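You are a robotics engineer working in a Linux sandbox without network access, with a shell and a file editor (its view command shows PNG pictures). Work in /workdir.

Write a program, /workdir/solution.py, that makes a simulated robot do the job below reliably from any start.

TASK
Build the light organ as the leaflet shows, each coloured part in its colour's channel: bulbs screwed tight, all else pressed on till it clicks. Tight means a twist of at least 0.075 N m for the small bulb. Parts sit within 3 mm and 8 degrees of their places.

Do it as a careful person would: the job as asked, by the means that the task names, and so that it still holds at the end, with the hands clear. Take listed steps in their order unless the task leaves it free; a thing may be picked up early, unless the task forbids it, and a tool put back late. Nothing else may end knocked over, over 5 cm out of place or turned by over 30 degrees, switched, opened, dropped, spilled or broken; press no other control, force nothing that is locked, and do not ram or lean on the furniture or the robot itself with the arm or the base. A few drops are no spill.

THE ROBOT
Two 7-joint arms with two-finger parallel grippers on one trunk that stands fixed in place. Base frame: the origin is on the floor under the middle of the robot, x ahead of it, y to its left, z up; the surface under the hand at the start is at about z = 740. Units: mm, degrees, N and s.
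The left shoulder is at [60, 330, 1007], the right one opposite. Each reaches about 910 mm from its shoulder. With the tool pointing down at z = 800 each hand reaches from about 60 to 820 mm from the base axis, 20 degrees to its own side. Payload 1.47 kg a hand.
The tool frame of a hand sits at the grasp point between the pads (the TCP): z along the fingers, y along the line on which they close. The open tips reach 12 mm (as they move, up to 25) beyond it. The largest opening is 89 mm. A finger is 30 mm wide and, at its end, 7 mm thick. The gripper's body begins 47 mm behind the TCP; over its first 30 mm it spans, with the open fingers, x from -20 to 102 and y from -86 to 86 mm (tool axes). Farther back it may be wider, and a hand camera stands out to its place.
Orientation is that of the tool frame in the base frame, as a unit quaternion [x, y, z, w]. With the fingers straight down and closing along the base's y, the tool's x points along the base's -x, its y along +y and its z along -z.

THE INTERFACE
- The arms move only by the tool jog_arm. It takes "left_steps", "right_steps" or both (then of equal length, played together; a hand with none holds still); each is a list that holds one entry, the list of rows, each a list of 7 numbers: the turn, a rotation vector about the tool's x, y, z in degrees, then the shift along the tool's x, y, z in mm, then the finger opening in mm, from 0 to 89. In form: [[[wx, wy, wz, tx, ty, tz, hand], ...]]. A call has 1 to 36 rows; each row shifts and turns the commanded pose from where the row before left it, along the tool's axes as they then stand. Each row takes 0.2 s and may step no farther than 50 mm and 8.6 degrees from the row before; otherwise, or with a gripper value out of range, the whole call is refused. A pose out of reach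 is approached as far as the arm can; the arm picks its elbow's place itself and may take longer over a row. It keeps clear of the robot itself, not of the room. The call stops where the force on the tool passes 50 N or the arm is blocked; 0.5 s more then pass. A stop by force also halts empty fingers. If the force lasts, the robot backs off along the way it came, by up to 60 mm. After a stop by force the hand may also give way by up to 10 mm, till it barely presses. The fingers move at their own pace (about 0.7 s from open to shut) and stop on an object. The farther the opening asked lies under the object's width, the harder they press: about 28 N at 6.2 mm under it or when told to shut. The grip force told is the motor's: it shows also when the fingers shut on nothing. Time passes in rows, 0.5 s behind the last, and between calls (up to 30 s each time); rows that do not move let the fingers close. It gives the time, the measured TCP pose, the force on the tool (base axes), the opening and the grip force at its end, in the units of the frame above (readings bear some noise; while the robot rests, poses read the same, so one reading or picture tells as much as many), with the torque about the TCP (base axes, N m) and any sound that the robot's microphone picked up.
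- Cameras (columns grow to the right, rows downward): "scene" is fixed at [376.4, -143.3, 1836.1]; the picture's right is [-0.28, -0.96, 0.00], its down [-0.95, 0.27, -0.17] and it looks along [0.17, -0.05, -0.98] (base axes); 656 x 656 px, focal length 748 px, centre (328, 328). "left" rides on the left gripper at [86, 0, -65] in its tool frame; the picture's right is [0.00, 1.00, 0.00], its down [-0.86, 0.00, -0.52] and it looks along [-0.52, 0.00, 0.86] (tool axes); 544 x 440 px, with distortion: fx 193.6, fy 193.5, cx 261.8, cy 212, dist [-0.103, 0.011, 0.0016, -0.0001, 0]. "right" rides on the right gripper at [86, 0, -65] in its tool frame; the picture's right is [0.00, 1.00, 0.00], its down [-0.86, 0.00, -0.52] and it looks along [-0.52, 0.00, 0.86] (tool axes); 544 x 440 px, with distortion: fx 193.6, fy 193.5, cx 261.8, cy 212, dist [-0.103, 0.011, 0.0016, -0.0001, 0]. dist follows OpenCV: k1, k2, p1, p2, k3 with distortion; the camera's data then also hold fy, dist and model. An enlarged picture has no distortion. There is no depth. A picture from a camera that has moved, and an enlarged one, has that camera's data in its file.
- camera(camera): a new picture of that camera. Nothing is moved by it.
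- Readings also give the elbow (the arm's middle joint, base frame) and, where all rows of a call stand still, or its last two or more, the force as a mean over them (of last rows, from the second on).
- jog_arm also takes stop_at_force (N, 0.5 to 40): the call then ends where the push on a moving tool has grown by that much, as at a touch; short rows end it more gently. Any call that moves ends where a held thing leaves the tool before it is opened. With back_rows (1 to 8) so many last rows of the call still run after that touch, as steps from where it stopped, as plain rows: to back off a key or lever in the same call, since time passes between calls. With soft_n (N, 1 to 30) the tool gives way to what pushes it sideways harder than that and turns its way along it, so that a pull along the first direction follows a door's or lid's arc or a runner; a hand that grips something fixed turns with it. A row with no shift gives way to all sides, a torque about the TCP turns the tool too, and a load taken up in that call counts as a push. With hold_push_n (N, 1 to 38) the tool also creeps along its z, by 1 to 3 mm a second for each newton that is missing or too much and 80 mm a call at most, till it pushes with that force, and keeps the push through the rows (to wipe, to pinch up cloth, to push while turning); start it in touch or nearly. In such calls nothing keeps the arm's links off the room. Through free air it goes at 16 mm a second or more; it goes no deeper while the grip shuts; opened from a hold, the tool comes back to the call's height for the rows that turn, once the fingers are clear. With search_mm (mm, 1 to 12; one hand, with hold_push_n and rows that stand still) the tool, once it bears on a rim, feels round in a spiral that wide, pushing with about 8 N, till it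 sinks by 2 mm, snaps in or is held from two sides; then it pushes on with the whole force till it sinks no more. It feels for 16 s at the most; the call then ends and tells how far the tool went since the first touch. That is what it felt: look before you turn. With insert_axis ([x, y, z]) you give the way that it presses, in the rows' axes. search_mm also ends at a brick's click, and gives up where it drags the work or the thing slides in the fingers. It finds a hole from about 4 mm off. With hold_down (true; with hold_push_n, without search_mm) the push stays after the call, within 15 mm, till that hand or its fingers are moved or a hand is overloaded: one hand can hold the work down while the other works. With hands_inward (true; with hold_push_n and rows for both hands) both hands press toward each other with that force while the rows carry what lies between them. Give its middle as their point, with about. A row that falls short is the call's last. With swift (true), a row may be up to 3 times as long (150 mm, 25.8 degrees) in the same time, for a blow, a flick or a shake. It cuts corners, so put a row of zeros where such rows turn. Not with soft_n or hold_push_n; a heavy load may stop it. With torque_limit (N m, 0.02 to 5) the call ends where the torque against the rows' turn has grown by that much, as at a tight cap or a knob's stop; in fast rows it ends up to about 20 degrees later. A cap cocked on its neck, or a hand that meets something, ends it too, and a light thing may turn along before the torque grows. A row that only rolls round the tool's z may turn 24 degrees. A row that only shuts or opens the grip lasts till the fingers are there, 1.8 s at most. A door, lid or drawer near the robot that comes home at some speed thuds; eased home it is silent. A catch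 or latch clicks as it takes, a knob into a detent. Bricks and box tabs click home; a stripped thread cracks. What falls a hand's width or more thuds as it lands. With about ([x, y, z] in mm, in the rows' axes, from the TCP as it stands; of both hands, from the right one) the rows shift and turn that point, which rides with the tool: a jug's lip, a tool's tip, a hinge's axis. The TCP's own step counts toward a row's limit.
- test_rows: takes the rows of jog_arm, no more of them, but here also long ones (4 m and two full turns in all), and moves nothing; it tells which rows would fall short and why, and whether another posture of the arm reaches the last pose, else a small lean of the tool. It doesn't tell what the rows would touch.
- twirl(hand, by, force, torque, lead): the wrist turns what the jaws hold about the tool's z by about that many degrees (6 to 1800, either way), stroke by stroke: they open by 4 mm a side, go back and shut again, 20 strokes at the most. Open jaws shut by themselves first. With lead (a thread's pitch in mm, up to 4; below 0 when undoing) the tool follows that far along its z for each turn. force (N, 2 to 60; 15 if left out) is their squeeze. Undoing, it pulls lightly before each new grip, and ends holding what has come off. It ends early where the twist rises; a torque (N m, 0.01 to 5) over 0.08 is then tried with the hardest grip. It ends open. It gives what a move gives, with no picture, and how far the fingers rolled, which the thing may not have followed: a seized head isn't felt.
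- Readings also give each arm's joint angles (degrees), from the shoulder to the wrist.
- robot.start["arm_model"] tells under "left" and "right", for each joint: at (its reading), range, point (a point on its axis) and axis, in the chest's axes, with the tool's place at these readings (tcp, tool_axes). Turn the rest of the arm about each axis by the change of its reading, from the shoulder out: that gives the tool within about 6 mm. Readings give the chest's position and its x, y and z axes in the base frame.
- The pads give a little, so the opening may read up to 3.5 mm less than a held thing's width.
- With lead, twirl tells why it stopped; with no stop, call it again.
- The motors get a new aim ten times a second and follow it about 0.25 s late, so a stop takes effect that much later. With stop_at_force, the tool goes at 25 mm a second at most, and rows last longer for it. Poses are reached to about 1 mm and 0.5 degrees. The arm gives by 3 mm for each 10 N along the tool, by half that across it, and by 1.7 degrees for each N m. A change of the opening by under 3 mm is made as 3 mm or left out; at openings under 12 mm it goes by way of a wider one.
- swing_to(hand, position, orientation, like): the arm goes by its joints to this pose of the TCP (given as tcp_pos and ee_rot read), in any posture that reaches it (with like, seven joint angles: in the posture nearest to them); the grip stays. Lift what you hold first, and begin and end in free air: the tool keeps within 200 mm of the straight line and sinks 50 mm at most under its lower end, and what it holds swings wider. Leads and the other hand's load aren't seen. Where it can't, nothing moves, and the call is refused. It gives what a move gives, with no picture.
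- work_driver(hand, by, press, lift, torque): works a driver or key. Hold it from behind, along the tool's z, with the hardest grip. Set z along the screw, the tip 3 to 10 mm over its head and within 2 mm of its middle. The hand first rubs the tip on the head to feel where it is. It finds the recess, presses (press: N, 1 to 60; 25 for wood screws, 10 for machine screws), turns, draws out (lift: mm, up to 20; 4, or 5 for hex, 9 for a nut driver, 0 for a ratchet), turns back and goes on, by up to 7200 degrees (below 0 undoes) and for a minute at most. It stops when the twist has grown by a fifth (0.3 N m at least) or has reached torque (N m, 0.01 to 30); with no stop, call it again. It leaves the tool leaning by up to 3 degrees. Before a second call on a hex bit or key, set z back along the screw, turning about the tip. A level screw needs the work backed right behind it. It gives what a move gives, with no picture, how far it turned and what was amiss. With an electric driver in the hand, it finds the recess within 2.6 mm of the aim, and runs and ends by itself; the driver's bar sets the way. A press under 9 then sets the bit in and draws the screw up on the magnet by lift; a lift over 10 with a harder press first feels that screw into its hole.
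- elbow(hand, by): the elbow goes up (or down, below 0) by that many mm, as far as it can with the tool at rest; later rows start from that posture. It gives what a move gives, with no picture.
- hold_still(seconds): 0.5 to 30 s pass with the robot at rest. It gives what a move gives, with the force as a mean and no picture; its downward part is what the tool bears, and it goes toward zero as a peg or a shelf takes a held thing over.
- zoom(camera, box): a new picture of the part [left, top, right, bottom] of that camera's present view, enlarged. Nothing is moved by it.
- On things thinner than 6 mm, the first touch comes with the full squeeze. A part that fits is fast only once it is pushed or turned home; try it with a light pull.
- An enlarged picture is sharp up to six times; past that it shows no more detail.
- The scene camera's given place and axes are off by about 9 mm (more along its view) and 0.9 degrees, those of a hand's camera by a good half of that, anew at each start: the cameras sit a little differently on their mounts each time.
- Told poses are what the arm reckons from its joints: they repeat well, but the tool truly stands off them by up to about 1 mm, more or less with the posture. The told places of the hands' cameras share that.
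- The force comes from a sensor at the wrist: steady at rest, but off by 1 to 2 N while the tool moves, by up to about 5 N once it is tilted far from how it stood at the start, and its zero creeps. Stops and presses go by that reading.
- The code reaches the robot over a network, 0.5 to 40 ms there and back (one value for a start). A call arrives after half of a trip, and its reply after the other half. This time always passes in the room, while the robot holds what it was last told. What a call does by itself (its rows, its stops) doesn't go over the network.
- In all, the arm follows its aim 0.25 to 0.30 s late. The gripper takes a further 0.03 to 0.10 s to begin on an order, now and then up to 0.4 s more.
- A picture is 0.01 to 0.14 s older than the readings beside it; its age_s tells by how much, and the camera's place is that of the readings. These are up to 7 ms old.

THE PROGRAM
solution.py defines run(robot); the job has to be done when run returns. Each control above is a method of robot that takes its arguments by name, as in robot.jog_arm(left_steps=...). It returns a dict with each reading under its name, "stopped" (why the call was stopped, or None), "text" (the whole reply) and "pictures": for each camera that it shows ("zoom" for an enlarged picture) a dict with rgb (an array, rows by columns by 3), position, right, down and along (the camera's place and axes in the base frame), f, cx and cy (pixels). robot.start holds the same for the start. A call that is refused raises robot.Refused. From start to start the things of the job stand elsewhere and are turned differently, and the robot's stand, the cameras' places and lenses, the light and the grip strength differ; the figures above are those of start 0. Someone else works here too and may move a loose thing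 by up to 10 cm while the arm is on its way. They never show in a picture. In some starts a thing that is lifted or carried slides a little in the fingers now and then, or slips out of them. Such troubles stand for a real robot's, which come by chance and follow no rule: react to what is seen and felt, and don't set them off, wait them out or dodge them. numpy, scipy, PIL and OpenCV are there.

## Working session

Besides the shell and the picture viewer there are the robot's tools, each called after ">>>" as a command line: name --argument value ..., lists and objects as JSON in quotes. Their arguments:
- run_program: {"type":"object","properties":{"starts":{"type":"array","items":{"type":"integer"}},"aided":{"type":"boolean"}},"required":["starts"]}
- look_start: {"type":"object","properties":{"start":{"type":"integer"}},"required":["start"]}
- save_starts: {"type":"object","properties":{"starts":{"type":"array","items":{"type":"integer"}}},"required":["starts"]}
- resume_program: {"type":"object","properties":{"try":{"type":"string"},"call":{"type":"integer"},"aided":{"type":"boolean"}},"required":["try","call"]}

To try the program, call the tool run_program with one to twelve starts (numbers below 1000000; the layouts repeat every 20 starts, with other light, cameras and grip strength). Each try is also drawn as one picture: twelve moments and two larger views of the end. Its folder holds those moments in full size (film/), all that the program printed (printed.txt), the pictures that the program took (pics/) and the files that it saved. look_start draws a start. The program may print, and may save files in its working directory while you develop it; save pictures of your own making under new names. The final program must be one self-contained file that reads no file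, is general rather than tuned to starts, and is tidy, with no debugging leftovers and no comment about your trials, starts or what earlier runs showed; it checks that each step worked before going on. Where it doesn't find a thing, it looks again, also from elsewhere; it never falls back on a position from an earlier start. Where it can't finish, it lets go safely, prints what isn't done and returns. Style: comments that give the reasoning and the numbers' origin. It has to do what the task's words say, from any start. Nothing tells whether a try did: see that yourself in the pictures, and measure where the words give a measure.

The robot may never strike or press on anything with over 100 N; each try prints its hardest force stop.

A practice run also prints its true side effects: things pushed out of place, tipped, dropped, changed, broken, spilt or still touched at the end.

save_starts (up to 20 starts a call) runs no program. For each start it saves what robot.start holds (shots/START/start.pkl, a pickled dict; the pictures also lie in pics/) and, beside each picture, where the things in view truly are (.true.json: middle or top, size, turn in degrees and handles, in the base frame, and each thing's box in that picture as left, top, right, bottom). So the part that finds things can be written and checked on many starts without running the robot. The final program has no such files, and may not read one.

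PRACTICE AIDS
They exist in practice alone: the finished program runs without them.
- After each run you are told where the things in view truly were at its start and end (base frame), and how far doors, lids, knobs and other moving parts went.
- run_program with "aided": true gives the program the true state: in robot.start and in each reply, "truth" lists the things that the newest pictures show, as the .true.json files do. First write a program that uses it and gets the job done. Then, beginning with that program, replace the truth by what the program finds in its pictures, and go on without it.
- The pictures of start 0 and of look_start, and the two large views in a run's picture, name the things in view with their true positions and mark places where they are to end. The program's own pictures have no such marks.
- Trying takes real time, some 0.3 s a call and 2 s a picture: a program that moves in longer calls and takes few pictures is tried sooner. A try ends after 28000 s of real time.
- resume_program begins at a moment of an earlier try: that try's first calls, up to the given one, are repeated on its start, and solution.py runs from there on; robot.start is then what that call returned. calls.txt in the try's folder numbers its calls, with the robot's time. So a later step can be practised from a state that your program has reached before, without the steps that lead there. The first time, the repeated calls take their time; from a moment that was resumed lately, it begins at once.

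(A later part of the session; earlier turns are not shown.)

>>> run_program --starts '[0,1,2,3,4,5,6,7,9,12,13,18]'

```text
start 0: the program ran to its end; ended at 57 s after 43 calls; force stops 0; side effects: none; picture: runs/007_start0/film.png
truly, at the start (base frame, mm): light organ base middle [400.0, -249.0, 761.0], turned -162.0 degrees; red filter card middle [398.0, -439.0, 745.0], turned -60.0 degrees; cartridge fuse middle [765.0, -236.0, 745.0], turned 71.0 degrees; lamp relay middle [461.0, -52.0, 748.0], turned 87.0 degrees; red fader cap middle [791.0, -313.0, 747.0], turned -89.0 degrees; small bulb middle [690.0, -128.0, 753.0], turned -99.0 degrees; red lamp dome middle [617.0, -291.0, 765.0], turned -44.0 degrees; yellow filter card middle [704.0, -197.0, 745.0], turned 173.0 degrees; cartridge fuse middle [533.0, 45.0, 745.0], turned -134.0 degrees; lamp relay middle [768.0, 53.0, 748.0], turned 80.0 degrees; yellow fader cap middle [476.0, -493.0, 747.0], turned 161.0 degrees; small bulb middle [741.0, -34.0, 753.0], turned -108.0 degrees; yellow lamp dome middle [761.0, -404.0, 765.0], turned -56.0 degrees; blue filter card middle [704.0, -272.0, 745.0], turned 36.0 degrees; cartridge fuse middle [595.0, 6.0, 745.0], turned -84.0 degrees; lamp relay middle [385.0, 81.0, 748.0], turned -157.0 degrees
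truly, at the end (base frame, mm): light organ base middle [400.0, -249.0, 761.0], turned -162.0 degrees; red filter card middle [398.0, -439.0, 745.0], turned -60.0 degrees; cartridge fuse middle [765.0, -236.0, 745.0], turned 71.0 degrees; lamp relay middle [461.0, -52.0, 748.0], turned 87.0 degrees; red fader cap middle [791.0, -313.0, 747.0], turned -89.0 degrees; small bulb middle [690.0, -128.0, 753.0], turned -99.0 degrees; red lamp dome middle [617.0, -291.0, 765.0], turned -44.0 degrees; yellow filter card middle [704.0, -197.0, 745.0], turned 173.0 degrees; cartridge fuse middle [533.0, 45.0, 745.0], turned -134.0 degrees; lamp relay middle [768.0, 53.0, 748.0], turned 80.0 degrees; yellow fader cap middle [476.0, -493.0, 747.0], turned 161.0 degrees; small bulb middle [741.0, -34.0, 753.0], turned -108.0 degrees; yellow lamp dome middle [761.0, -404.0, 765.0], turned -56.0 degrees; blue filter card middle [704.0, -272.0, 745.0], turned 36.0 degrees; cartridge fuse middle [595.0, 6.0, 745.0], turned -84.0 degrees; lamp relay middle [385.0, 81.0, 748.0], turned -157.0 degrees

start 1: the program ran to its end; ended at 56 s after 43 calls; force stops 0; side effects: none; picture: runs/007_start1/film.png
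truly, at the start (base frame, mm): light organ base middle [583.0, -336.0, 761.0], turned -92.0 degrees; red filter card middle [667.0, -504.0, 745.0], turned -4.0 degrees; cartridge fuse middle [466.0, 14.0, 745.0], turned 40.0 degrees; lamp relay middle [570.0, -26.0, 748.0], turned -95.0 degrees; red fader cap middle [783.0, -489.0, 747.0], turned -158.0 degrees; small bulb middle [766.0, -370.0, 753.0], turned -67.0 degrees; red lamp dome middle [720.0, -255.0, 765.0], turned 177.0 degrees; yellow filter card middle [645.0, -728.0, 745.0], turned 167.0 degrees; cartridge fuse middle [599.0, -81.0, 745.0], turned 82.0 degrees; lamp relay middle [457.0, -228.0, 748.0], turned -140.0 degrees; yellow fader cap middle [491.0, -600.0, 747.0], turned 177.0 degrees; small bulb middle [510.0, -50.0, 753.0], turned 102.0 degrees; yellow lamp dome middle [758.0, -613.0, 765.0], turned 152.0 degrees; blue filter card middle [441.0, -486.0, 745.0], turned -8.0 degrees; cartridge fuse middle [397.0, -383.0, 745.0], turned 85.0 degrees; lamp relay middle [701.0, -361.0, 748.0], turned -78.0 degrees
truly, at the end (base frame, mm): light organ base middle [583.0, -336.0, 761.0], turned -92.0 degrees; red filter card middle [667.0, -504.0, 745.0], turned -4.0 degrees; cartridge fuse middle [466.0, 14.0, 745.0], turned 40.0 degrees; lamp relay middle [570.0, -26.0, 748.0], turned -95.0 degrees; red fader cap middle [783.0, -489.0, 747.0], turned -158.0 degrees; small bulb middle [766.0, -370.0, 753.0], turned -67.0 degrees; red lamp dome middle [720.0, -255.0, 765.0], turned 177.0 degrees; yellow filter card middle [645.0, -728.0, 745.0], turned 167.0 degrees; cartridge fuse middle [599.0, -81.0, 745.0], turned 82.0 degrees; lamp relay middle [457.0, -228.0, 748.0], turned -140.0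 degrees; yellow fader cap middle [491.0, -600.0, 747.0], turned 177.0 degrees; small bulb middle [510.0, -50.0, 753.0], turned 102.0 degrees; yellow lamp dome middle [758.0, -613.0, 765.0], turned 152.0 degrees; blue filter card middle [441.0, -486.0, 745.0], turned -8.0 degrees; cartridge fuse middle [397.0, -383.0, 745.0], turned 85.0 degrees; lamp relay middle [701.0, -361.0, 748.0], turned -78.0 degrees

start 2: the program ran to its end; ended at 58 s after 43 calls; force stops 0; side effects: none; picture: runs/007_start2/film.png
truly, at the start (base frame, mm): light organ base middle [578.0, -240.0, 761.0], turned -90.0 degrees; red filter card middle [759.0, -412.0, 745.0], turned 55.0 degrees; cartridge fuse middle [432.0, -156.0, 745.0], turned 101.0 degrees; lamp relay middle [773.0, 77.0, 748.0], turned 90.0 degrees; red fader cap middle [700.0, -251.0, 747.0], turned 149.0 degrees; small bulb middle [354.0, 95.0, 753.0], turned -96.0 degrees; red lamp dome middle [492.0, -540.0, 765.0], turned -72.0 degrees; yellow filter card middle [721.0, -515.0, 745.0], turned -155.0 degrees; cartridge fuse middle [725.0, -323.0, 745.0], turned -107.0 degrees; lamp relay middle [769.0, -205.0, 748.0], turned -141.0 degrees; yellow fader cap middle [770.0, -323.0, 747.0], turned -40.0 degrees; small bulb middle [696.0, -201.0, 753.0], turned -158.0 degrees; yellow lamp dome middle [621.0, -544.0, 765.0], turned -70.0 degrees; blue filter card middle [352.0, -353.0, 745.0], turned 179.0 degrees; cartridge fuse middle [603.0, -107.0, 745.0], turned 8.0 degrees; lamp relay middle [387.0, -117.0, 748.0], turned 24.0 degrees
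truly, at the end (base frame, mm): light organ base middle [578.0, -240.0, 761.0], turned -90.0 degrees; red filter card middle [759.0, -412.0, 745.0], turned 55.0 degrees; cartridge fuse middle [432.0, -156.0, 745.0], turned 101.0 degrees; lamp relay middle [773.0, 77.0, 748.0], turned 90.0 degrees; red fader cap middle [700.0, -251.0, 747.0], turned 149.0 degrees; small bulb middle [354.0, 95.0, 753.0], turned -96.0 degrees; red lamp dome middle [492.0, -540.0, 765.0], turned -72.0 degrees; yellow filter card middle [721.0, -515.0, 745.0], turned -155.0 degrees; cartridge fuse middle [725.0, -323.0, 745.0], turned -107.0 degrees; lamp relay middle [769.0, -205.0, 748.0], turned -141.0 degrees; yellow fader cap middle [770.0, -323.0, 747.0], turned -40.0 degrees; small bulb middle [696.0, -201.0, 753.0], turned -158.0 degrees; yellow lamp dome middle [621.0, -544.0, 765.0], turned -70.0 degrees; blue filter card middle [352.0, -353.0, 745.0], turned 179.0 degrees; cartridge fuse middle [603.0, -107.0, 745.0], turned 8.0 degrees; lamp relay middle [387.0, -117.0, 748.0], turned 24.0 degrees

start 3: the program ran to its end; ended at 56 s after 43 calls; force stops 0; side effects: none; picture: runs/007_start3/film.png
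truly, at the start (base frame, mm): light organ base middle [578.0, -240.0, 761.0], turned -90.0 degrees; red filter card middle [740.0, -299.0, 745.0], turned -118.0 degrees; cartridge fuse middle [709.0, -229.0, 745.0], turned 139.0 degrees; lamp relay middle [487.0, 91.0, 748.0], turned -28.0 degrees; red fader cap middle [870.0, -506.0, 747.0], turned 43.0 degrees; small bulb middle [392.0, -190.0, 753.0], turned -114.0 degrees; red lamp dome middle [703.0, -423.0, 765.0], turned -101.0 degrees; yellow filter card middle [682.0, -510.0, 745.0], turned 109.0 degrees; cartridge fuse middle [567.0, 57.0, 745.0], turned 10.0 degrees; lamp relay middle [341.0, -143.0, 748.0], turned 67.0 degrees; yellow fader cap middle [774.0, -484.0, 747.0], turned -34.0 degrees; small bulb middle [424.0, -104.0, 753.0], turned 33.0 degrees; yellow lamp dome middle [582.0, -588.0, 765.0], turned 67.0 degrees; blue filter card middle [453.0, -440.0, 745.0], turned 124.0 degrees; cartridge fuse middle [453.0, -303.0, 745.0], turned -89.0 degrees; lamp relay middle [519.0, 2.0, 748.0], turned 90.0 degrees
truly, at the end (base frame, mm): light organ base middle [578.0, -240.0, 761.0], turned -90.0 degrees; red filter card middle [740.0, -299.0, 745.0], turned -118.0 degrees; cartridge fuse middle [709.0, -229.0, 745.0], turned 139.0 degrees; lamp relay middle [487.0, 91.0, 748.0], turned -28.0 degrees; red fader cap middle [870.0, -506.0, 747.0], turned 43.0 degrees; small bulb middle [392.0, -190.0, 753.0], turned -114.0 degrees; red lamp dome middle [703.0, -423.0, 765.0], turned -101.0 degrees; yellow filter card middle [682.0, -510.0, 745.0], turned 109.0 degrees; cartridge fuse middle [567.0, 57.0, 745.0], turned 10.0 degrees; lamp relay middle [341.0, -143.0, 748.0], turned 67.0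 degrees; yellow fader cap middle [774.0, -484.0, 747.0], turned -34.0 degrees; small bulb middle [424.0, -104.0, 753.0], turned 33.0 degrees; yellow lamp dome middle [582.0, -588.0, 765.0], turned 67.0 degrees; blue filter card middle [453.0, -440.0, 745.0], turned 124.0 degrees; cartridge fuse middle [453.0, -303.0, 745.0], turned -89.0 degrees; lamp relay middle [519.0, 2.0, 748.0], turned 90.0 degrees

start 4: the program ran to its end; ended at 56 s after 43 calls; force stops 0; side effects: none; picture: runs/007_start4/film.png
truly, at the start (base frame, mm): light organ base middle [470.0, -212.0, 761.0], turned 179.0 degrees; red filter card middle [758.0, -184.0, 745.0], turned -114.0 degrees; cartridge fuse middle [470.0, -376.0, 745.0], turned 162.0 degrees; lamp relay middle [835.0, 39.0, 748.0], turned 144.0 degrees; red fader cap middle [423.0, -338.0, 747.0], turned -99.0 degrees; small bulb middle [778.0, -253.0, 753.0], turned -39.0 degrees; red lamp dome middle [727.0, -388.0, 765.0], turned 170.0 degrees; yellow filter card middle [564.0, -398.0, 748.0], turned -118.0 degrees; cartridge fuse middle [719.0, -99.0, 745.0], turned 162.0 degrees; lamp relay middle [500.0, 65.0, 748.0], turned -94.0 degrees; yellow fader cap middle [474.0, -575.0, 747.0], turned -21.0 degrees; small bulb middle [646.0, -126.0, 753.0], turned -135.0 degrees; yellow lamp dome middle [718.0, -613.0, 765.0], turned -172.0 degrees; blue filter card middle [366.0, -471.0, 745.0], turned -152.0 degrees; cartridge fuse middle [632.0, -349.0, 745.0], turned -123.0 degrees; lamp relay middle [631.0, -298.0, 748.0], turned -3.0 degrees
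truly, at the end (base frame, mm): light organ base middle [470.0, -212.0, 761.0], turned 179.0 degrees; red filter card middle [758.0, -184.0, 745.0], turned -114.0 degrees; cartridge fuse middle [470.0, -376.0, 745.0], turned 162.0 degrees; lamp relay middle [835.0, 39.0, 748.0], turned 144.0 degrees; red fader cap middle [423.0, -338.0, 747.0], turned -99.0 degrees; small bulb middle [778.0, -253.0, 753.0], turned -39.0 degrees; red lamp dome middle [727.0, -388.0, 765.0], turned 170.0 degrees; yellow filter card middle [564.0, -398.0, 748.0], turned -118.0 degrees; cartridge fuse middle [719.0, -99.0, 745.0], turned 162.0 degrees; lamp relay middle [500.0, 65.0, 748.0], turned -94.0 degrees; yellow fader cap middle [474.0, -575.0, 747.0], turned -21.0 degrees; small bulb middle [646.0, -126.0, 753.0], turned -135.0 degrees; yellow lamp dome middle [718.0, -613.0, 765.0], turned -172.0 degrees; blue filter card middle [366.0, -471.0, 745.0], turned -152.0 degrees; cartridge fuse middle [632.0, -349.0, 745.0], turned -123.0 degrees; lamp relay middle [631.0, -298.0, 748.0], turned -3.0 degrees

start 5: the program ran to its end; ended at 56 s after 43 calls; force stops 0; side effects: none; picture: runs/007_start5/film.png
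truly, at the start (base frame, mm): light organ base middle [546.0, -236.0, 761.0], turned -90.0 degrees; red filter card middle [492.0, -500.0, 745.0], turned -162.0 degrees; cartridge fuse middle [773.0, -73.0, 745.0], turned 158.0 degrees; lamp relay middle [565.0, 6.0, 748.0], turned -151.0 degrees; red fader cap middle [547.0, -540.0, 747.0], turned -154.0 degrees; small bulb middle [352.0, -52.0, 753.0], turned -133.0 degrees; red lamp dome middle [681.0, -592.0, 765.0], turned -73.0 degrees; yellow filter card middle [410.0, -288.0, 745.0], turned -56.0 degrees; cartridge fuse middle [547.0, 53.0, 745.0], turned -38.0 degrees; lamp relay middle [349.0, -140.0, 748.0], turned 142.0 degrees; yellow fader cap middle [686.0, -312.0, 747.0], turned 172.0 degrees; small bulb middle [466.0, 37.0, 753.0], turned -65.0 degrees; yellow lamp dome middle [764.0, -345.0, 765.0], turned -81.0 degrees; blue filter card middle [718.0, -426.0, 745.0], turned 164.0 degrees; cartridge fuse middle [712.0, -31.0, 745.0], turned 177.0 degrees; lamp relay middle [407.0, -107.0, 748.0], turned -89.0 degrees
truly, at the end (base frame, mm): light organ base middle [546.0, -236.0, 761.0], turned -90.0 degrees; red filter card middle [492.0, -500.0, 745.0], turned -162.0 degrees; cartridge fuse middle [773.0, -73.0, 745.0], turned 158.0 degrees; lamp relay middle [565.0, 6.0, 748.0], turned -151.0 degrees; red fader cap middle [547.0, -540.0, 747.0], turned -154.0 degrees; small bulb middle [352.0, -52.0, 753.0], turned -133.0 degrees; red lamp dome middle [681.0, -592.0, 765.0], turned -73.0 degrees; yellow filter card middle [410.0, -288.0, 745.0], turned -56.0 degrees; cartridge fuse middle [547.0, 53.0, 745.0], turned -38.0 degrees; lamp relay middle [349.0, -140.0, 748.0], turned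 142.0 degrees; yellow fader cap middle [686.0, -312.0, 747.0], turned 172.0 degrees; small bulb middle [466.0, 37.0, 753.0], turned -65.0 degrees; yellow lamp dome middle [764.0, -345.0, 765.0], turned -81.0 degrees; blue filter card middle [718.0, -426.0, 745.0], turned 164.0 degrees; cartridge fuse middle [712.0, -31.0, 745.0], turned 177.0 degrees; lamp relay middle [407.0, -107.0, 748.0], turned -89.0 degrees

start 6: the program ran to its end; ended at 49 s after 39 calls; force stops 0; side effects: none; picture: runs/007_start6/film.png
truly, at the start (base frame, mm): light organ base middle [576.0, -251.0, 761.0], turned 0.0 degrees; red filter card middle [608.0, -527.0, 745.0], turned 157.0 degrees; cartridge fuse middle [527.0, -135.0, 745.0], turned 0.0 degrees; lamp relay middle [443.0, 79.0, 748.0], turned 166.0 degrees; red fader cap middle [787.0, -511.0, 747.0], turned 44.0 degrees; small bulb middle [358.0, -198.0, 753.0], turned 85.0 degrees; red lamp dome middle [504.0, -565.0, 765.0], turned 94.0 degrees; yellow filter card middle [767.0, -377.0, 745.0], turned 19.0 degrees; cartridge fuse middle [505.0, 93.0, 745.0], turned 96.0 degrees; lamp relay middle [420.0, -58.0, 748.0], turned -168.0 degrees; yellow fader cap middle [406.0, -484.0, 747.0], turned 136.0 degrees; small bulb middle [584.0, 3.0, 753.0], turned 84.0 degrees; yellow lamp dome middle [707.0, -539.0, 765.0], turned -135.0 degrees; blue filter card middle [332.0, -375.0, 745.0], turned -69.0 degrees; cartridge fuse middle [439.0, 28.0, 745.0], turned -36.0 degrees; lamp relay middle [703.0, 21.0, 748.0], turned -103.0 degrees
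truly, at the end (base frame, mm): light organ base middle [576.0, -251.0, 761.0], turned 0.0 degrees; red filter card middle [608.0, -527.0, 745.0], turned 157.0 degrees; cartridge fuse middle [527.0, -135.0, 745.0], turned 0.0 degrees; lamp relay middle [443.0, 79.0, 748.0], turned 166.0 degrees; red fader cap middle [787.0, -511.0, 747.0], turned 44.0 degrees; small bulb middle [358.0, -198.0, 753.0], turned 85.0 degrees; red lamp dome middle [504.0, -565.0, 765.0], turned 94.0 degrees; yellow filter card middle [767.0, -377.0, 745.0], turned 19.0 degrees; cartridge fuse middle [505.0, 93.0, 745.0], turned 96.0 degrees; lamp relay middle [420.0, -58.0, 748.0], turned -168.0 degrees; yellow fader cap middle [406.0, -484.0, 747.0], turned 136.0 degrees; small bulb middle [584.0, 3.0, 753.0], turned 84.0 degrees; yellow lamp dome middle [707.0, -539.0, 765.0], turned -135.0 degrees; blue filter card middle [332.0, -375.0, 745.0], turned -69.0 degrees; cartridge fuse middle [439.0, 28.0, 745.0], turned -36.0 degrees; lamp relay middle [703.0, 21.0, 748.0], turned -103.0 degrees

start 7: the program ran to its end; ended at 61 s after 43 calls; force stops 0; side effects: none; picture: runs/007_start7/film.png
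truly, at the start (base frame, mm): light organ base middle [628.0, -214.0, 761.0], turned -174.0 degrees; red filter card middle [356.0, -439.0, 745.0], turned -67.0 degrees; cartridge fuse middle [400.0, -109.0, 745.0], turned 104.0 degrees; lamp relay middle [391.0, -37.0, 748.0], turned 73.0 degrees; red fader cap middle [662.0, -452.0, 747.0], turned -77.0 degrees; small bulb middle [772.0, -58.0, 753.0], turned -48.0 degrees; red lamp dome middle [666.0, -387.0, 773.0], turned -87.0 degrees; yellow filter card middle [463.0, -212.0, 745.0], turned 72.0 degrees; cartridge fuse middle [524.0, 31.0, 745.0], turned 46.0 degrees; lamp relay middle [591.0, -16.0, 748.0], turned 19.0 degrees; yellow fader cap middle [455.0, -432.0, 747.0], turned -81.0 degrees; small bulb middle [750.0, 6.0, 753.0], turned -38.0 degrees; yellow lamp dome middle [740.0, -511.0, 765.0], turned 107.0 degrees; blue filter card middle [417.0, -293.0, 745.0], turned -38.0 degrees; cartridge fuse middle [775.0, 84.0, 745.0], turned -162.0 degrees; lamp relay middle [460.0, -133.0, 748.0], turned -149.0 degrees
truly, at the end (base frame, mm): light organ base middle [628.0, -214.0, 761.0], turned -174.0 degrees; red filter card middle [356.0, -439.0, 745.0], turned -67.0 degrees; cartridge fuse middle [400.0, -109.0, 745.0], turned 104.0 degrees; lamp relay middle [391.0, -37.0, 748.0], turned 73.0 degrees; red fader cap middle [662.0, -452.0, 747.0], turned -77.0 degrees; small bulb middle [772.0, -58.0, 753.0], turned -48.0 degrees; red lamp dome middle [666.0, -387.0, 773.0], turned -87.0 degrees; yellow filter card middle [463.0, -212.0, 745.0], turned 72.0 degrees; cartridge fuse middle [524.0, 31.0, 745.0], turned 46.0 degrees; lamp relay middle [591.0, -16.0, 748.0], turned 19.0 degrees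; yellow fader cap middle [455.0, -432.0, 747.0], turned -81.0 degrees; small bulb middle [750.0, 6.0, 753.0], turned -38.0 degrees; yellow lamp dome middle [740.0, -511.0, 765.0], turned 107.0 degrees; blue filter card middle [417.0, -293.0, 745.0], turned -38.0 degrees; cartridge fuse middle [775.0, 84.0, 745.0], turned -162.0 degrees; lamp relay middle [460.0, -133.0, 748.0], turned -149.0 degrees

start 9: the program ran to its end; ended at 55 s after 43 calls; force stops 0; side effects: none; picture: runs/007_start9/film.png
truly, at the start (base frame, mm): light organ base middle [439.0, -244.0, 761.0], turned -167.0 degrees; red filter card middle [680.0, -148.0, 745.0], turned 177.0 degrees; cartridge fuse middle [488.0, 115.0, 745.0], turned 67.0 degrees; lamp relay middle [422.0, -8.0, 748.0], turned -178.0 degrees; red fader cap middle [632.0, -290.0, 747.0], turned -33.0 degrees; small bulb middle [665.0, 106.0, 753.0], turned 95.0 degrees; red lamp dome middle [712.0, -539.0, 765.0], turned 146.0 degrees; yellow filter card middle [706.0, -363.0, 745.0], turned -150.0 degrees; cartridge fuse middle [361.0, -87.0, 745.0], turned -28.0 degrees; lamp relay middle [716.0, -6.0, 748.0], turned 110.0 degrees; yellow fader cap middle [441.0, -382.0, 747.0], turned 39.0 degrees; small bulb middle [426.0, -68.0, 753.0], turned -171.0 degrees; yellow lamp dome middle [812.0, -508.0, 765.0], turned 75.0 degrees; blue filter card middle [730.0, -283.0, 745.0], turned 59.0 degrees; cartridge fuse middle [590.0, 46.0, 745.0], turned -38.0 degrees; lamp relay middle [735.0, -63.0, 748.0], turned -145.0 degrees
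truly, at the end (base frame, mm): light organ base middle [439.0, -244.0, 761.0], turned -167.0 degrees; red filter card middle [680.0, -148.0, 745.0], turned 177.0 degrees; cartridge fuse middle [488.0, 115.0, 745.0], turned 67.0 degrees; lamp relay middle [422.0, -8.0, 748.0], turned -178.0 degrees; red fader cap middle [632.0, -290.0, 747.0], turned -33.0 degrees; small bulb middle [665.0, 106.0, 753.0], turned 95.0 degrees; red lamp dome middle [712.0, -539.0, 765.0], turned 146.0 degrees; yellow filter card middle [706.0, -363.0, 745.0], turned -150.0 degrees; cartridge fuse middle [361.0, -87.0, 745.0], turned -28.0 degrees; lamp relay middle [716.0, -6.0, 748.0], turned 110.0 degrees; yellow fader cap middle [441.0, -382.0, 747.0], turned 39.0 degrees; small bulb middle [426.0, -68.0, 753.0], turned -171.0 degrees; yellow lamp dome middle [812.0, -508.0, 765.0], turned 75.0 degrees; blue filter card middle [730.0, -283.0, 745.0], turned 59.0 degrees; cartridge fuse middle [590.0, 46.0, 745.0], turned -38.0 degrees; lamp relay middle [735.0, -63.0, 748.0], turned -145.0 degrees

start 12: the program ran to its end; ended at 55 s after 43 calls; force stops 0; side effects: none; picture: runs/007_start12/film.png
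truly, at the start (base frame, mm): light organ base middle [506.0, -290.0, 761.0], turned 177.0 degrees; red filter card middle [711.0, -540.0, 745.0], turned 80.0 degrees; cartridge fuse middle [476.0, -75.0, 745.0], turned -60.0 degrees; lamp relay middle [382.0, 17.0, 748.0], turned -99.0 degrees; red fader cap middle [683.0, -383.0, 747.0], turned 4.0 degrees; small bulb middle [311.0, -146.0, 753.0], turned 160.0 degrees; red lamp dome middle [392.0, -456.0, 765.0], turned 5.0 degrees; yellow filter card middle [416.0, -119.0, 745.0], turned -44.0 degrees; cartridge fuse middle [339.0, -51.0, 745.0], turned -173.0 degrees; lamp relay middle [684.0, -195.0, 748.0], turned 139.0 degrees; yellow fader cap middle [740.0, -458.0, 747.0], turned 172.0 degrees; small bulb middle [763.0, -185.0, 753.0], turned 170.0 degrees; yellow lamp dome middle [707.0, -284.0, 765.0], turned 114.0 degrees; blue filter card middle [752.0, -400.0, 745.0], turned -73.0 degrees; cartridge fuse middle [554.0, 62.0, 751.0], turned -83.0 degrees; lamp relay middle [521.0, -32.0, 748.0], turned -118.0 degrees
truly, at the end (base frame, mm): light organ base middle [506.0, -290.0, 761.0], turned 177.0 degrees; red filter card middle [711.0, -540.0, 745.0], turned 80.0 degrees; cartridge fuse middle [476.0, -75.0, 745.0], turned -60.0 degrees; lamp relay middle [382.0, 17.0, 748.0], turned -99.0 degrees; red fader cap middle [683.0, -383.0, 747.0], turned 4.0 degrees; small bulb middle [311.0, -146.0, 753.0], turned 160.0 degrees; red lamp dome middle [392.0, -456.0, 765.0], turned 5.0 degrees; yellow filter card middle [416.0, -119.0, 745.0], turned -44.0 degrees; cartridge fuse middle [339.0, -51.0, 745.0], turned -173.0 degrees; lamp relay middle [684.0, -195.0, 748.0], turned 139.0 degrees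; yellow fader cap middle [740.0, -458.0, 747.0], turned 172.0 degrees; small bulb middle [763.0, -185.0, 753.0], turned 170.0 degrees; yellow lamp dome middle [707.0, -284.0, 765.0], turned 114.0 degrees; blue filter card middle [752.0, -400.0, 745.0], turned -73.0 degrees; cartridge fuse middle [554.0, 62.0, 751.0], turned -83.0 degrees; lamp relay middle [521.0, -32.0, 748.0], turned -118.0 degrees

start 13: the program ran to its end; ended at 57 s after 43 calls; force stops 0; side effects: none; picture: runs/007_start13/film.png
truly, at the start (base frame, mm): light organ base middle [555.0, -310.0, 761.0], turned -91.0 degrees; red filter card middle [633.0, -686.0, 745.0], turned 156.0 degrees; cartridge fuse middle [530.0, -43.0, 745.0], turned 52.0 degrees; lamp relay middle [669.0, -195.0, 748.0], turned 166.0 degrees; red fader cap middle [300.0, -470.0, 747.0], turned 23.0 degrees; small bulb middle [735.0, -152.0, 753.0], turned 77.0 degrees; red lamp dome middle [819.0, -576.0, 765.0], turned -124.0 degrees; yellow filter card middle [417.0, -639.0, 745.0], turned -6.0 degrees; cartridge fuse middle [776.0, 0.0, 745.0], turned 167.0 degrees; lamp relay middle [689.0, -240.0, 748.0], turned 173.0 degrees; yellow fader cap middle [752.0, -239.0, 747.0], turned -87.0 degrees; small bulb middle [764.0, -338.0, 753.0], turned 104.0 degrees; yellow lamp dome middle [696.0, -451.0, 765.0], turned -72.0 degrees; blue filter card middle [697.0, -365.0, 745.0], turned 151.0 degrees; cartridge fuse middle [450.0, -110.0, 745.0], turned -123.0 degrees; lamp relay middle [352.0, -102.0, 748.0], turned -83.0 degrees
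truly, at the end (base frame, mm): light organ base middle [555.0, -310.0, 761.0], turned -91.0 degrees; red filter card middle [633.0, -686.0, 745.0], turned 156.0 degrees; cartridge fuse middle [530.0, -43.0, 745.0], turned 52.0 degrees; lamp relay middle [669.0, -195.0, 748.0], turned 166.0 degrees; red fader cap middle [300.0, -470.0, 747.0], turned 23.0 degrees; small bulb middle [735.0, -152.0, 753.0], turned 77.0 degrees; red lamp dome middle [819.0, -576.0, 765.0], turned -124.0 degrees; yellow filter card middle [417.0, -639.0, 745.0], turned -6.0 degrees; cartridge fuse middle [776.0, 0.0, 745.0], turned 167.0 degrees; lamp relay middle [689.0, -240.0, 748.0], turned 173.0 degrees; yellow fader cap middle [752.0, -239.0, 747.0], turned -87.0 degrees; small bulb middle [764.0, -338.0, 753.0], turned 104.0 degrees; yellow lamp dome middle [696.0, -451.0, 765.0], turned -72.0 degrees; blue filter card middle [697.0, -365.0, 745.0], turned 151.0 degrees; cartridge fuse middle [450.0, -110.0, 745.0], turned -123.0 degrees; lamp relay middle [352.0, -102.0, 748.0], turned -83.0 degrees

start 18: the program ran to its end; ended at 59 s after 43 calls; force stops 0; side effects: none; picture: runs/007_start18/film.png
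truly, at the start (base frame, mm): light organ base middle [373.0, -255.0, 761.0], turned 82.0 degrees; red filter card middle [681.0, -395.0, 745.0], turned 138.0 degrees; cartridge fuse middle [484.0, -38.0, 745.0], turned -115.0 degrees; lamp relay middle [733.0, 25.0, 748.0], turned -128.0 degrees; red fader cap middle [538.0, -295.0, 747.0], turned -78.0 degrees; small bulb middle [407.0, -33.0, 753.0], turned -33.0 degrees; red lamp dome middle [734.0, -274.0, 765.0], turned -14.0 degrees; yellow filter card middle [757.0, -643.0, 745.0], turned 44.0 degrees; cartridge fuse middle [601.0, -212.0, 745.0], turned -110.0 degrees; lamp relay middle [594.0, 27.0, 748.0], turned -138.0 degrees; yellow fader cap middle [691.0, -657.0, 747.0], turned 98.0 degrees; small bulb middle [549.0, -42.0, 753.0], turned -21.0 degrees; yellow lamp dome middle [714.0, -481.0, 765.0], turned -17.0 degrees; blue filter card middle [336.0, -441.0, 745.0], turned 20.0 degrees; cartridge fuse middle [653.0, -308.0, 745.0], turned 108.0 degrees; lamp relay middle [739.0, -164.0, 748.0], turned -71.0 degrees
truly, at the end (base frame, mm): light organ base middle [373.0, -255.0, 761.0], turned 82.0 degrees; red filter card middle [681.0, -395.0, 745.0], turned 138.0 degrees; cartridge fuse middle [484.0, -38.0, 745.0], turned -115.0 degrees; lamp relay middle [733.0, 25.0, 748.0], turned -128.0 degrees; red fader cap middle [538.0, -295.0, 747.0], turned -78.0 degrees; small bulb middle [407.0, -33.0, 753.0], turned -33.0 degrees; red lamp dome middle [734.0, -274.0, 765.0], turned -14.0 degrees; yellow filter card middle [757.0, -643.0, 745.0], turned 44.0 degrees; cartridge fuse middle [601.0, -212.0, 745.0], turned -110.0 degrees; lamp relay middle [594.0, 27.0, 748.0], turned -138.0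 degrees; yellow fader cap middle [691.0, -657.0, 747.0], turned 98.0 degrees; small bulb middle [549.0, -42.0, 753.0], turned -21.0 degrees; yellow lamp dome middle [714.0, -481.0, 765.0], turned -17.0 degrees; blue filter card middle [336.0, -441.0, 745.0], turned 20.0 degrees; cartridge fuse middle [653.0, -308.0, 745.0], turned 108.0 degrees; lamp relay middle [739.0, -164.0, 748.0], turned -71.0 degrees
```

```bash
cd /workdir; grep -h '^cal' runs/007*/log.txt; df -h . | tail -1
```

```text
cal [ 399.   -249.38  762.21] -162.59819600685273 1.4776022149999997
cal [ 582.68 -336.89  760.83] -92.0940150661036 1.770873011
cal [ 505.66 -290.73  760.22] 176.9260784834641 1.4725805089999997
cal [ 554.49 -310.49  760.42] -90.82417439621481 1.5114399729999999
cal [ 373.32 -254.21  764.13] 82.21062471977845 1.7371098669999996
cal [ 576.8  -240.27  761.92] -90.36035949119018 1.4477362729999999
cal [ 577.38 -239.79  762.1 ] -90.17074195778926 2.0314014900000004
cal [ 468.82 -211.98  761.63] 178.75598341386484 1.72940447
cal [ 546.26 -234.88  763.05] -89.52447191020576 1.64631756
cal [ 576.8  -250.79  762.43] -0.3261784336108334 1.0674354469999998
cal [ 626.24 -214.14  762.7 ] -173.90972858501118 1.8365331189999998
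cal [ 439.19 -242.93  762.8 ] -166.88796264480874 1.7871909640000005
/dev/vda        252G  2.0G   80G   3% /
```

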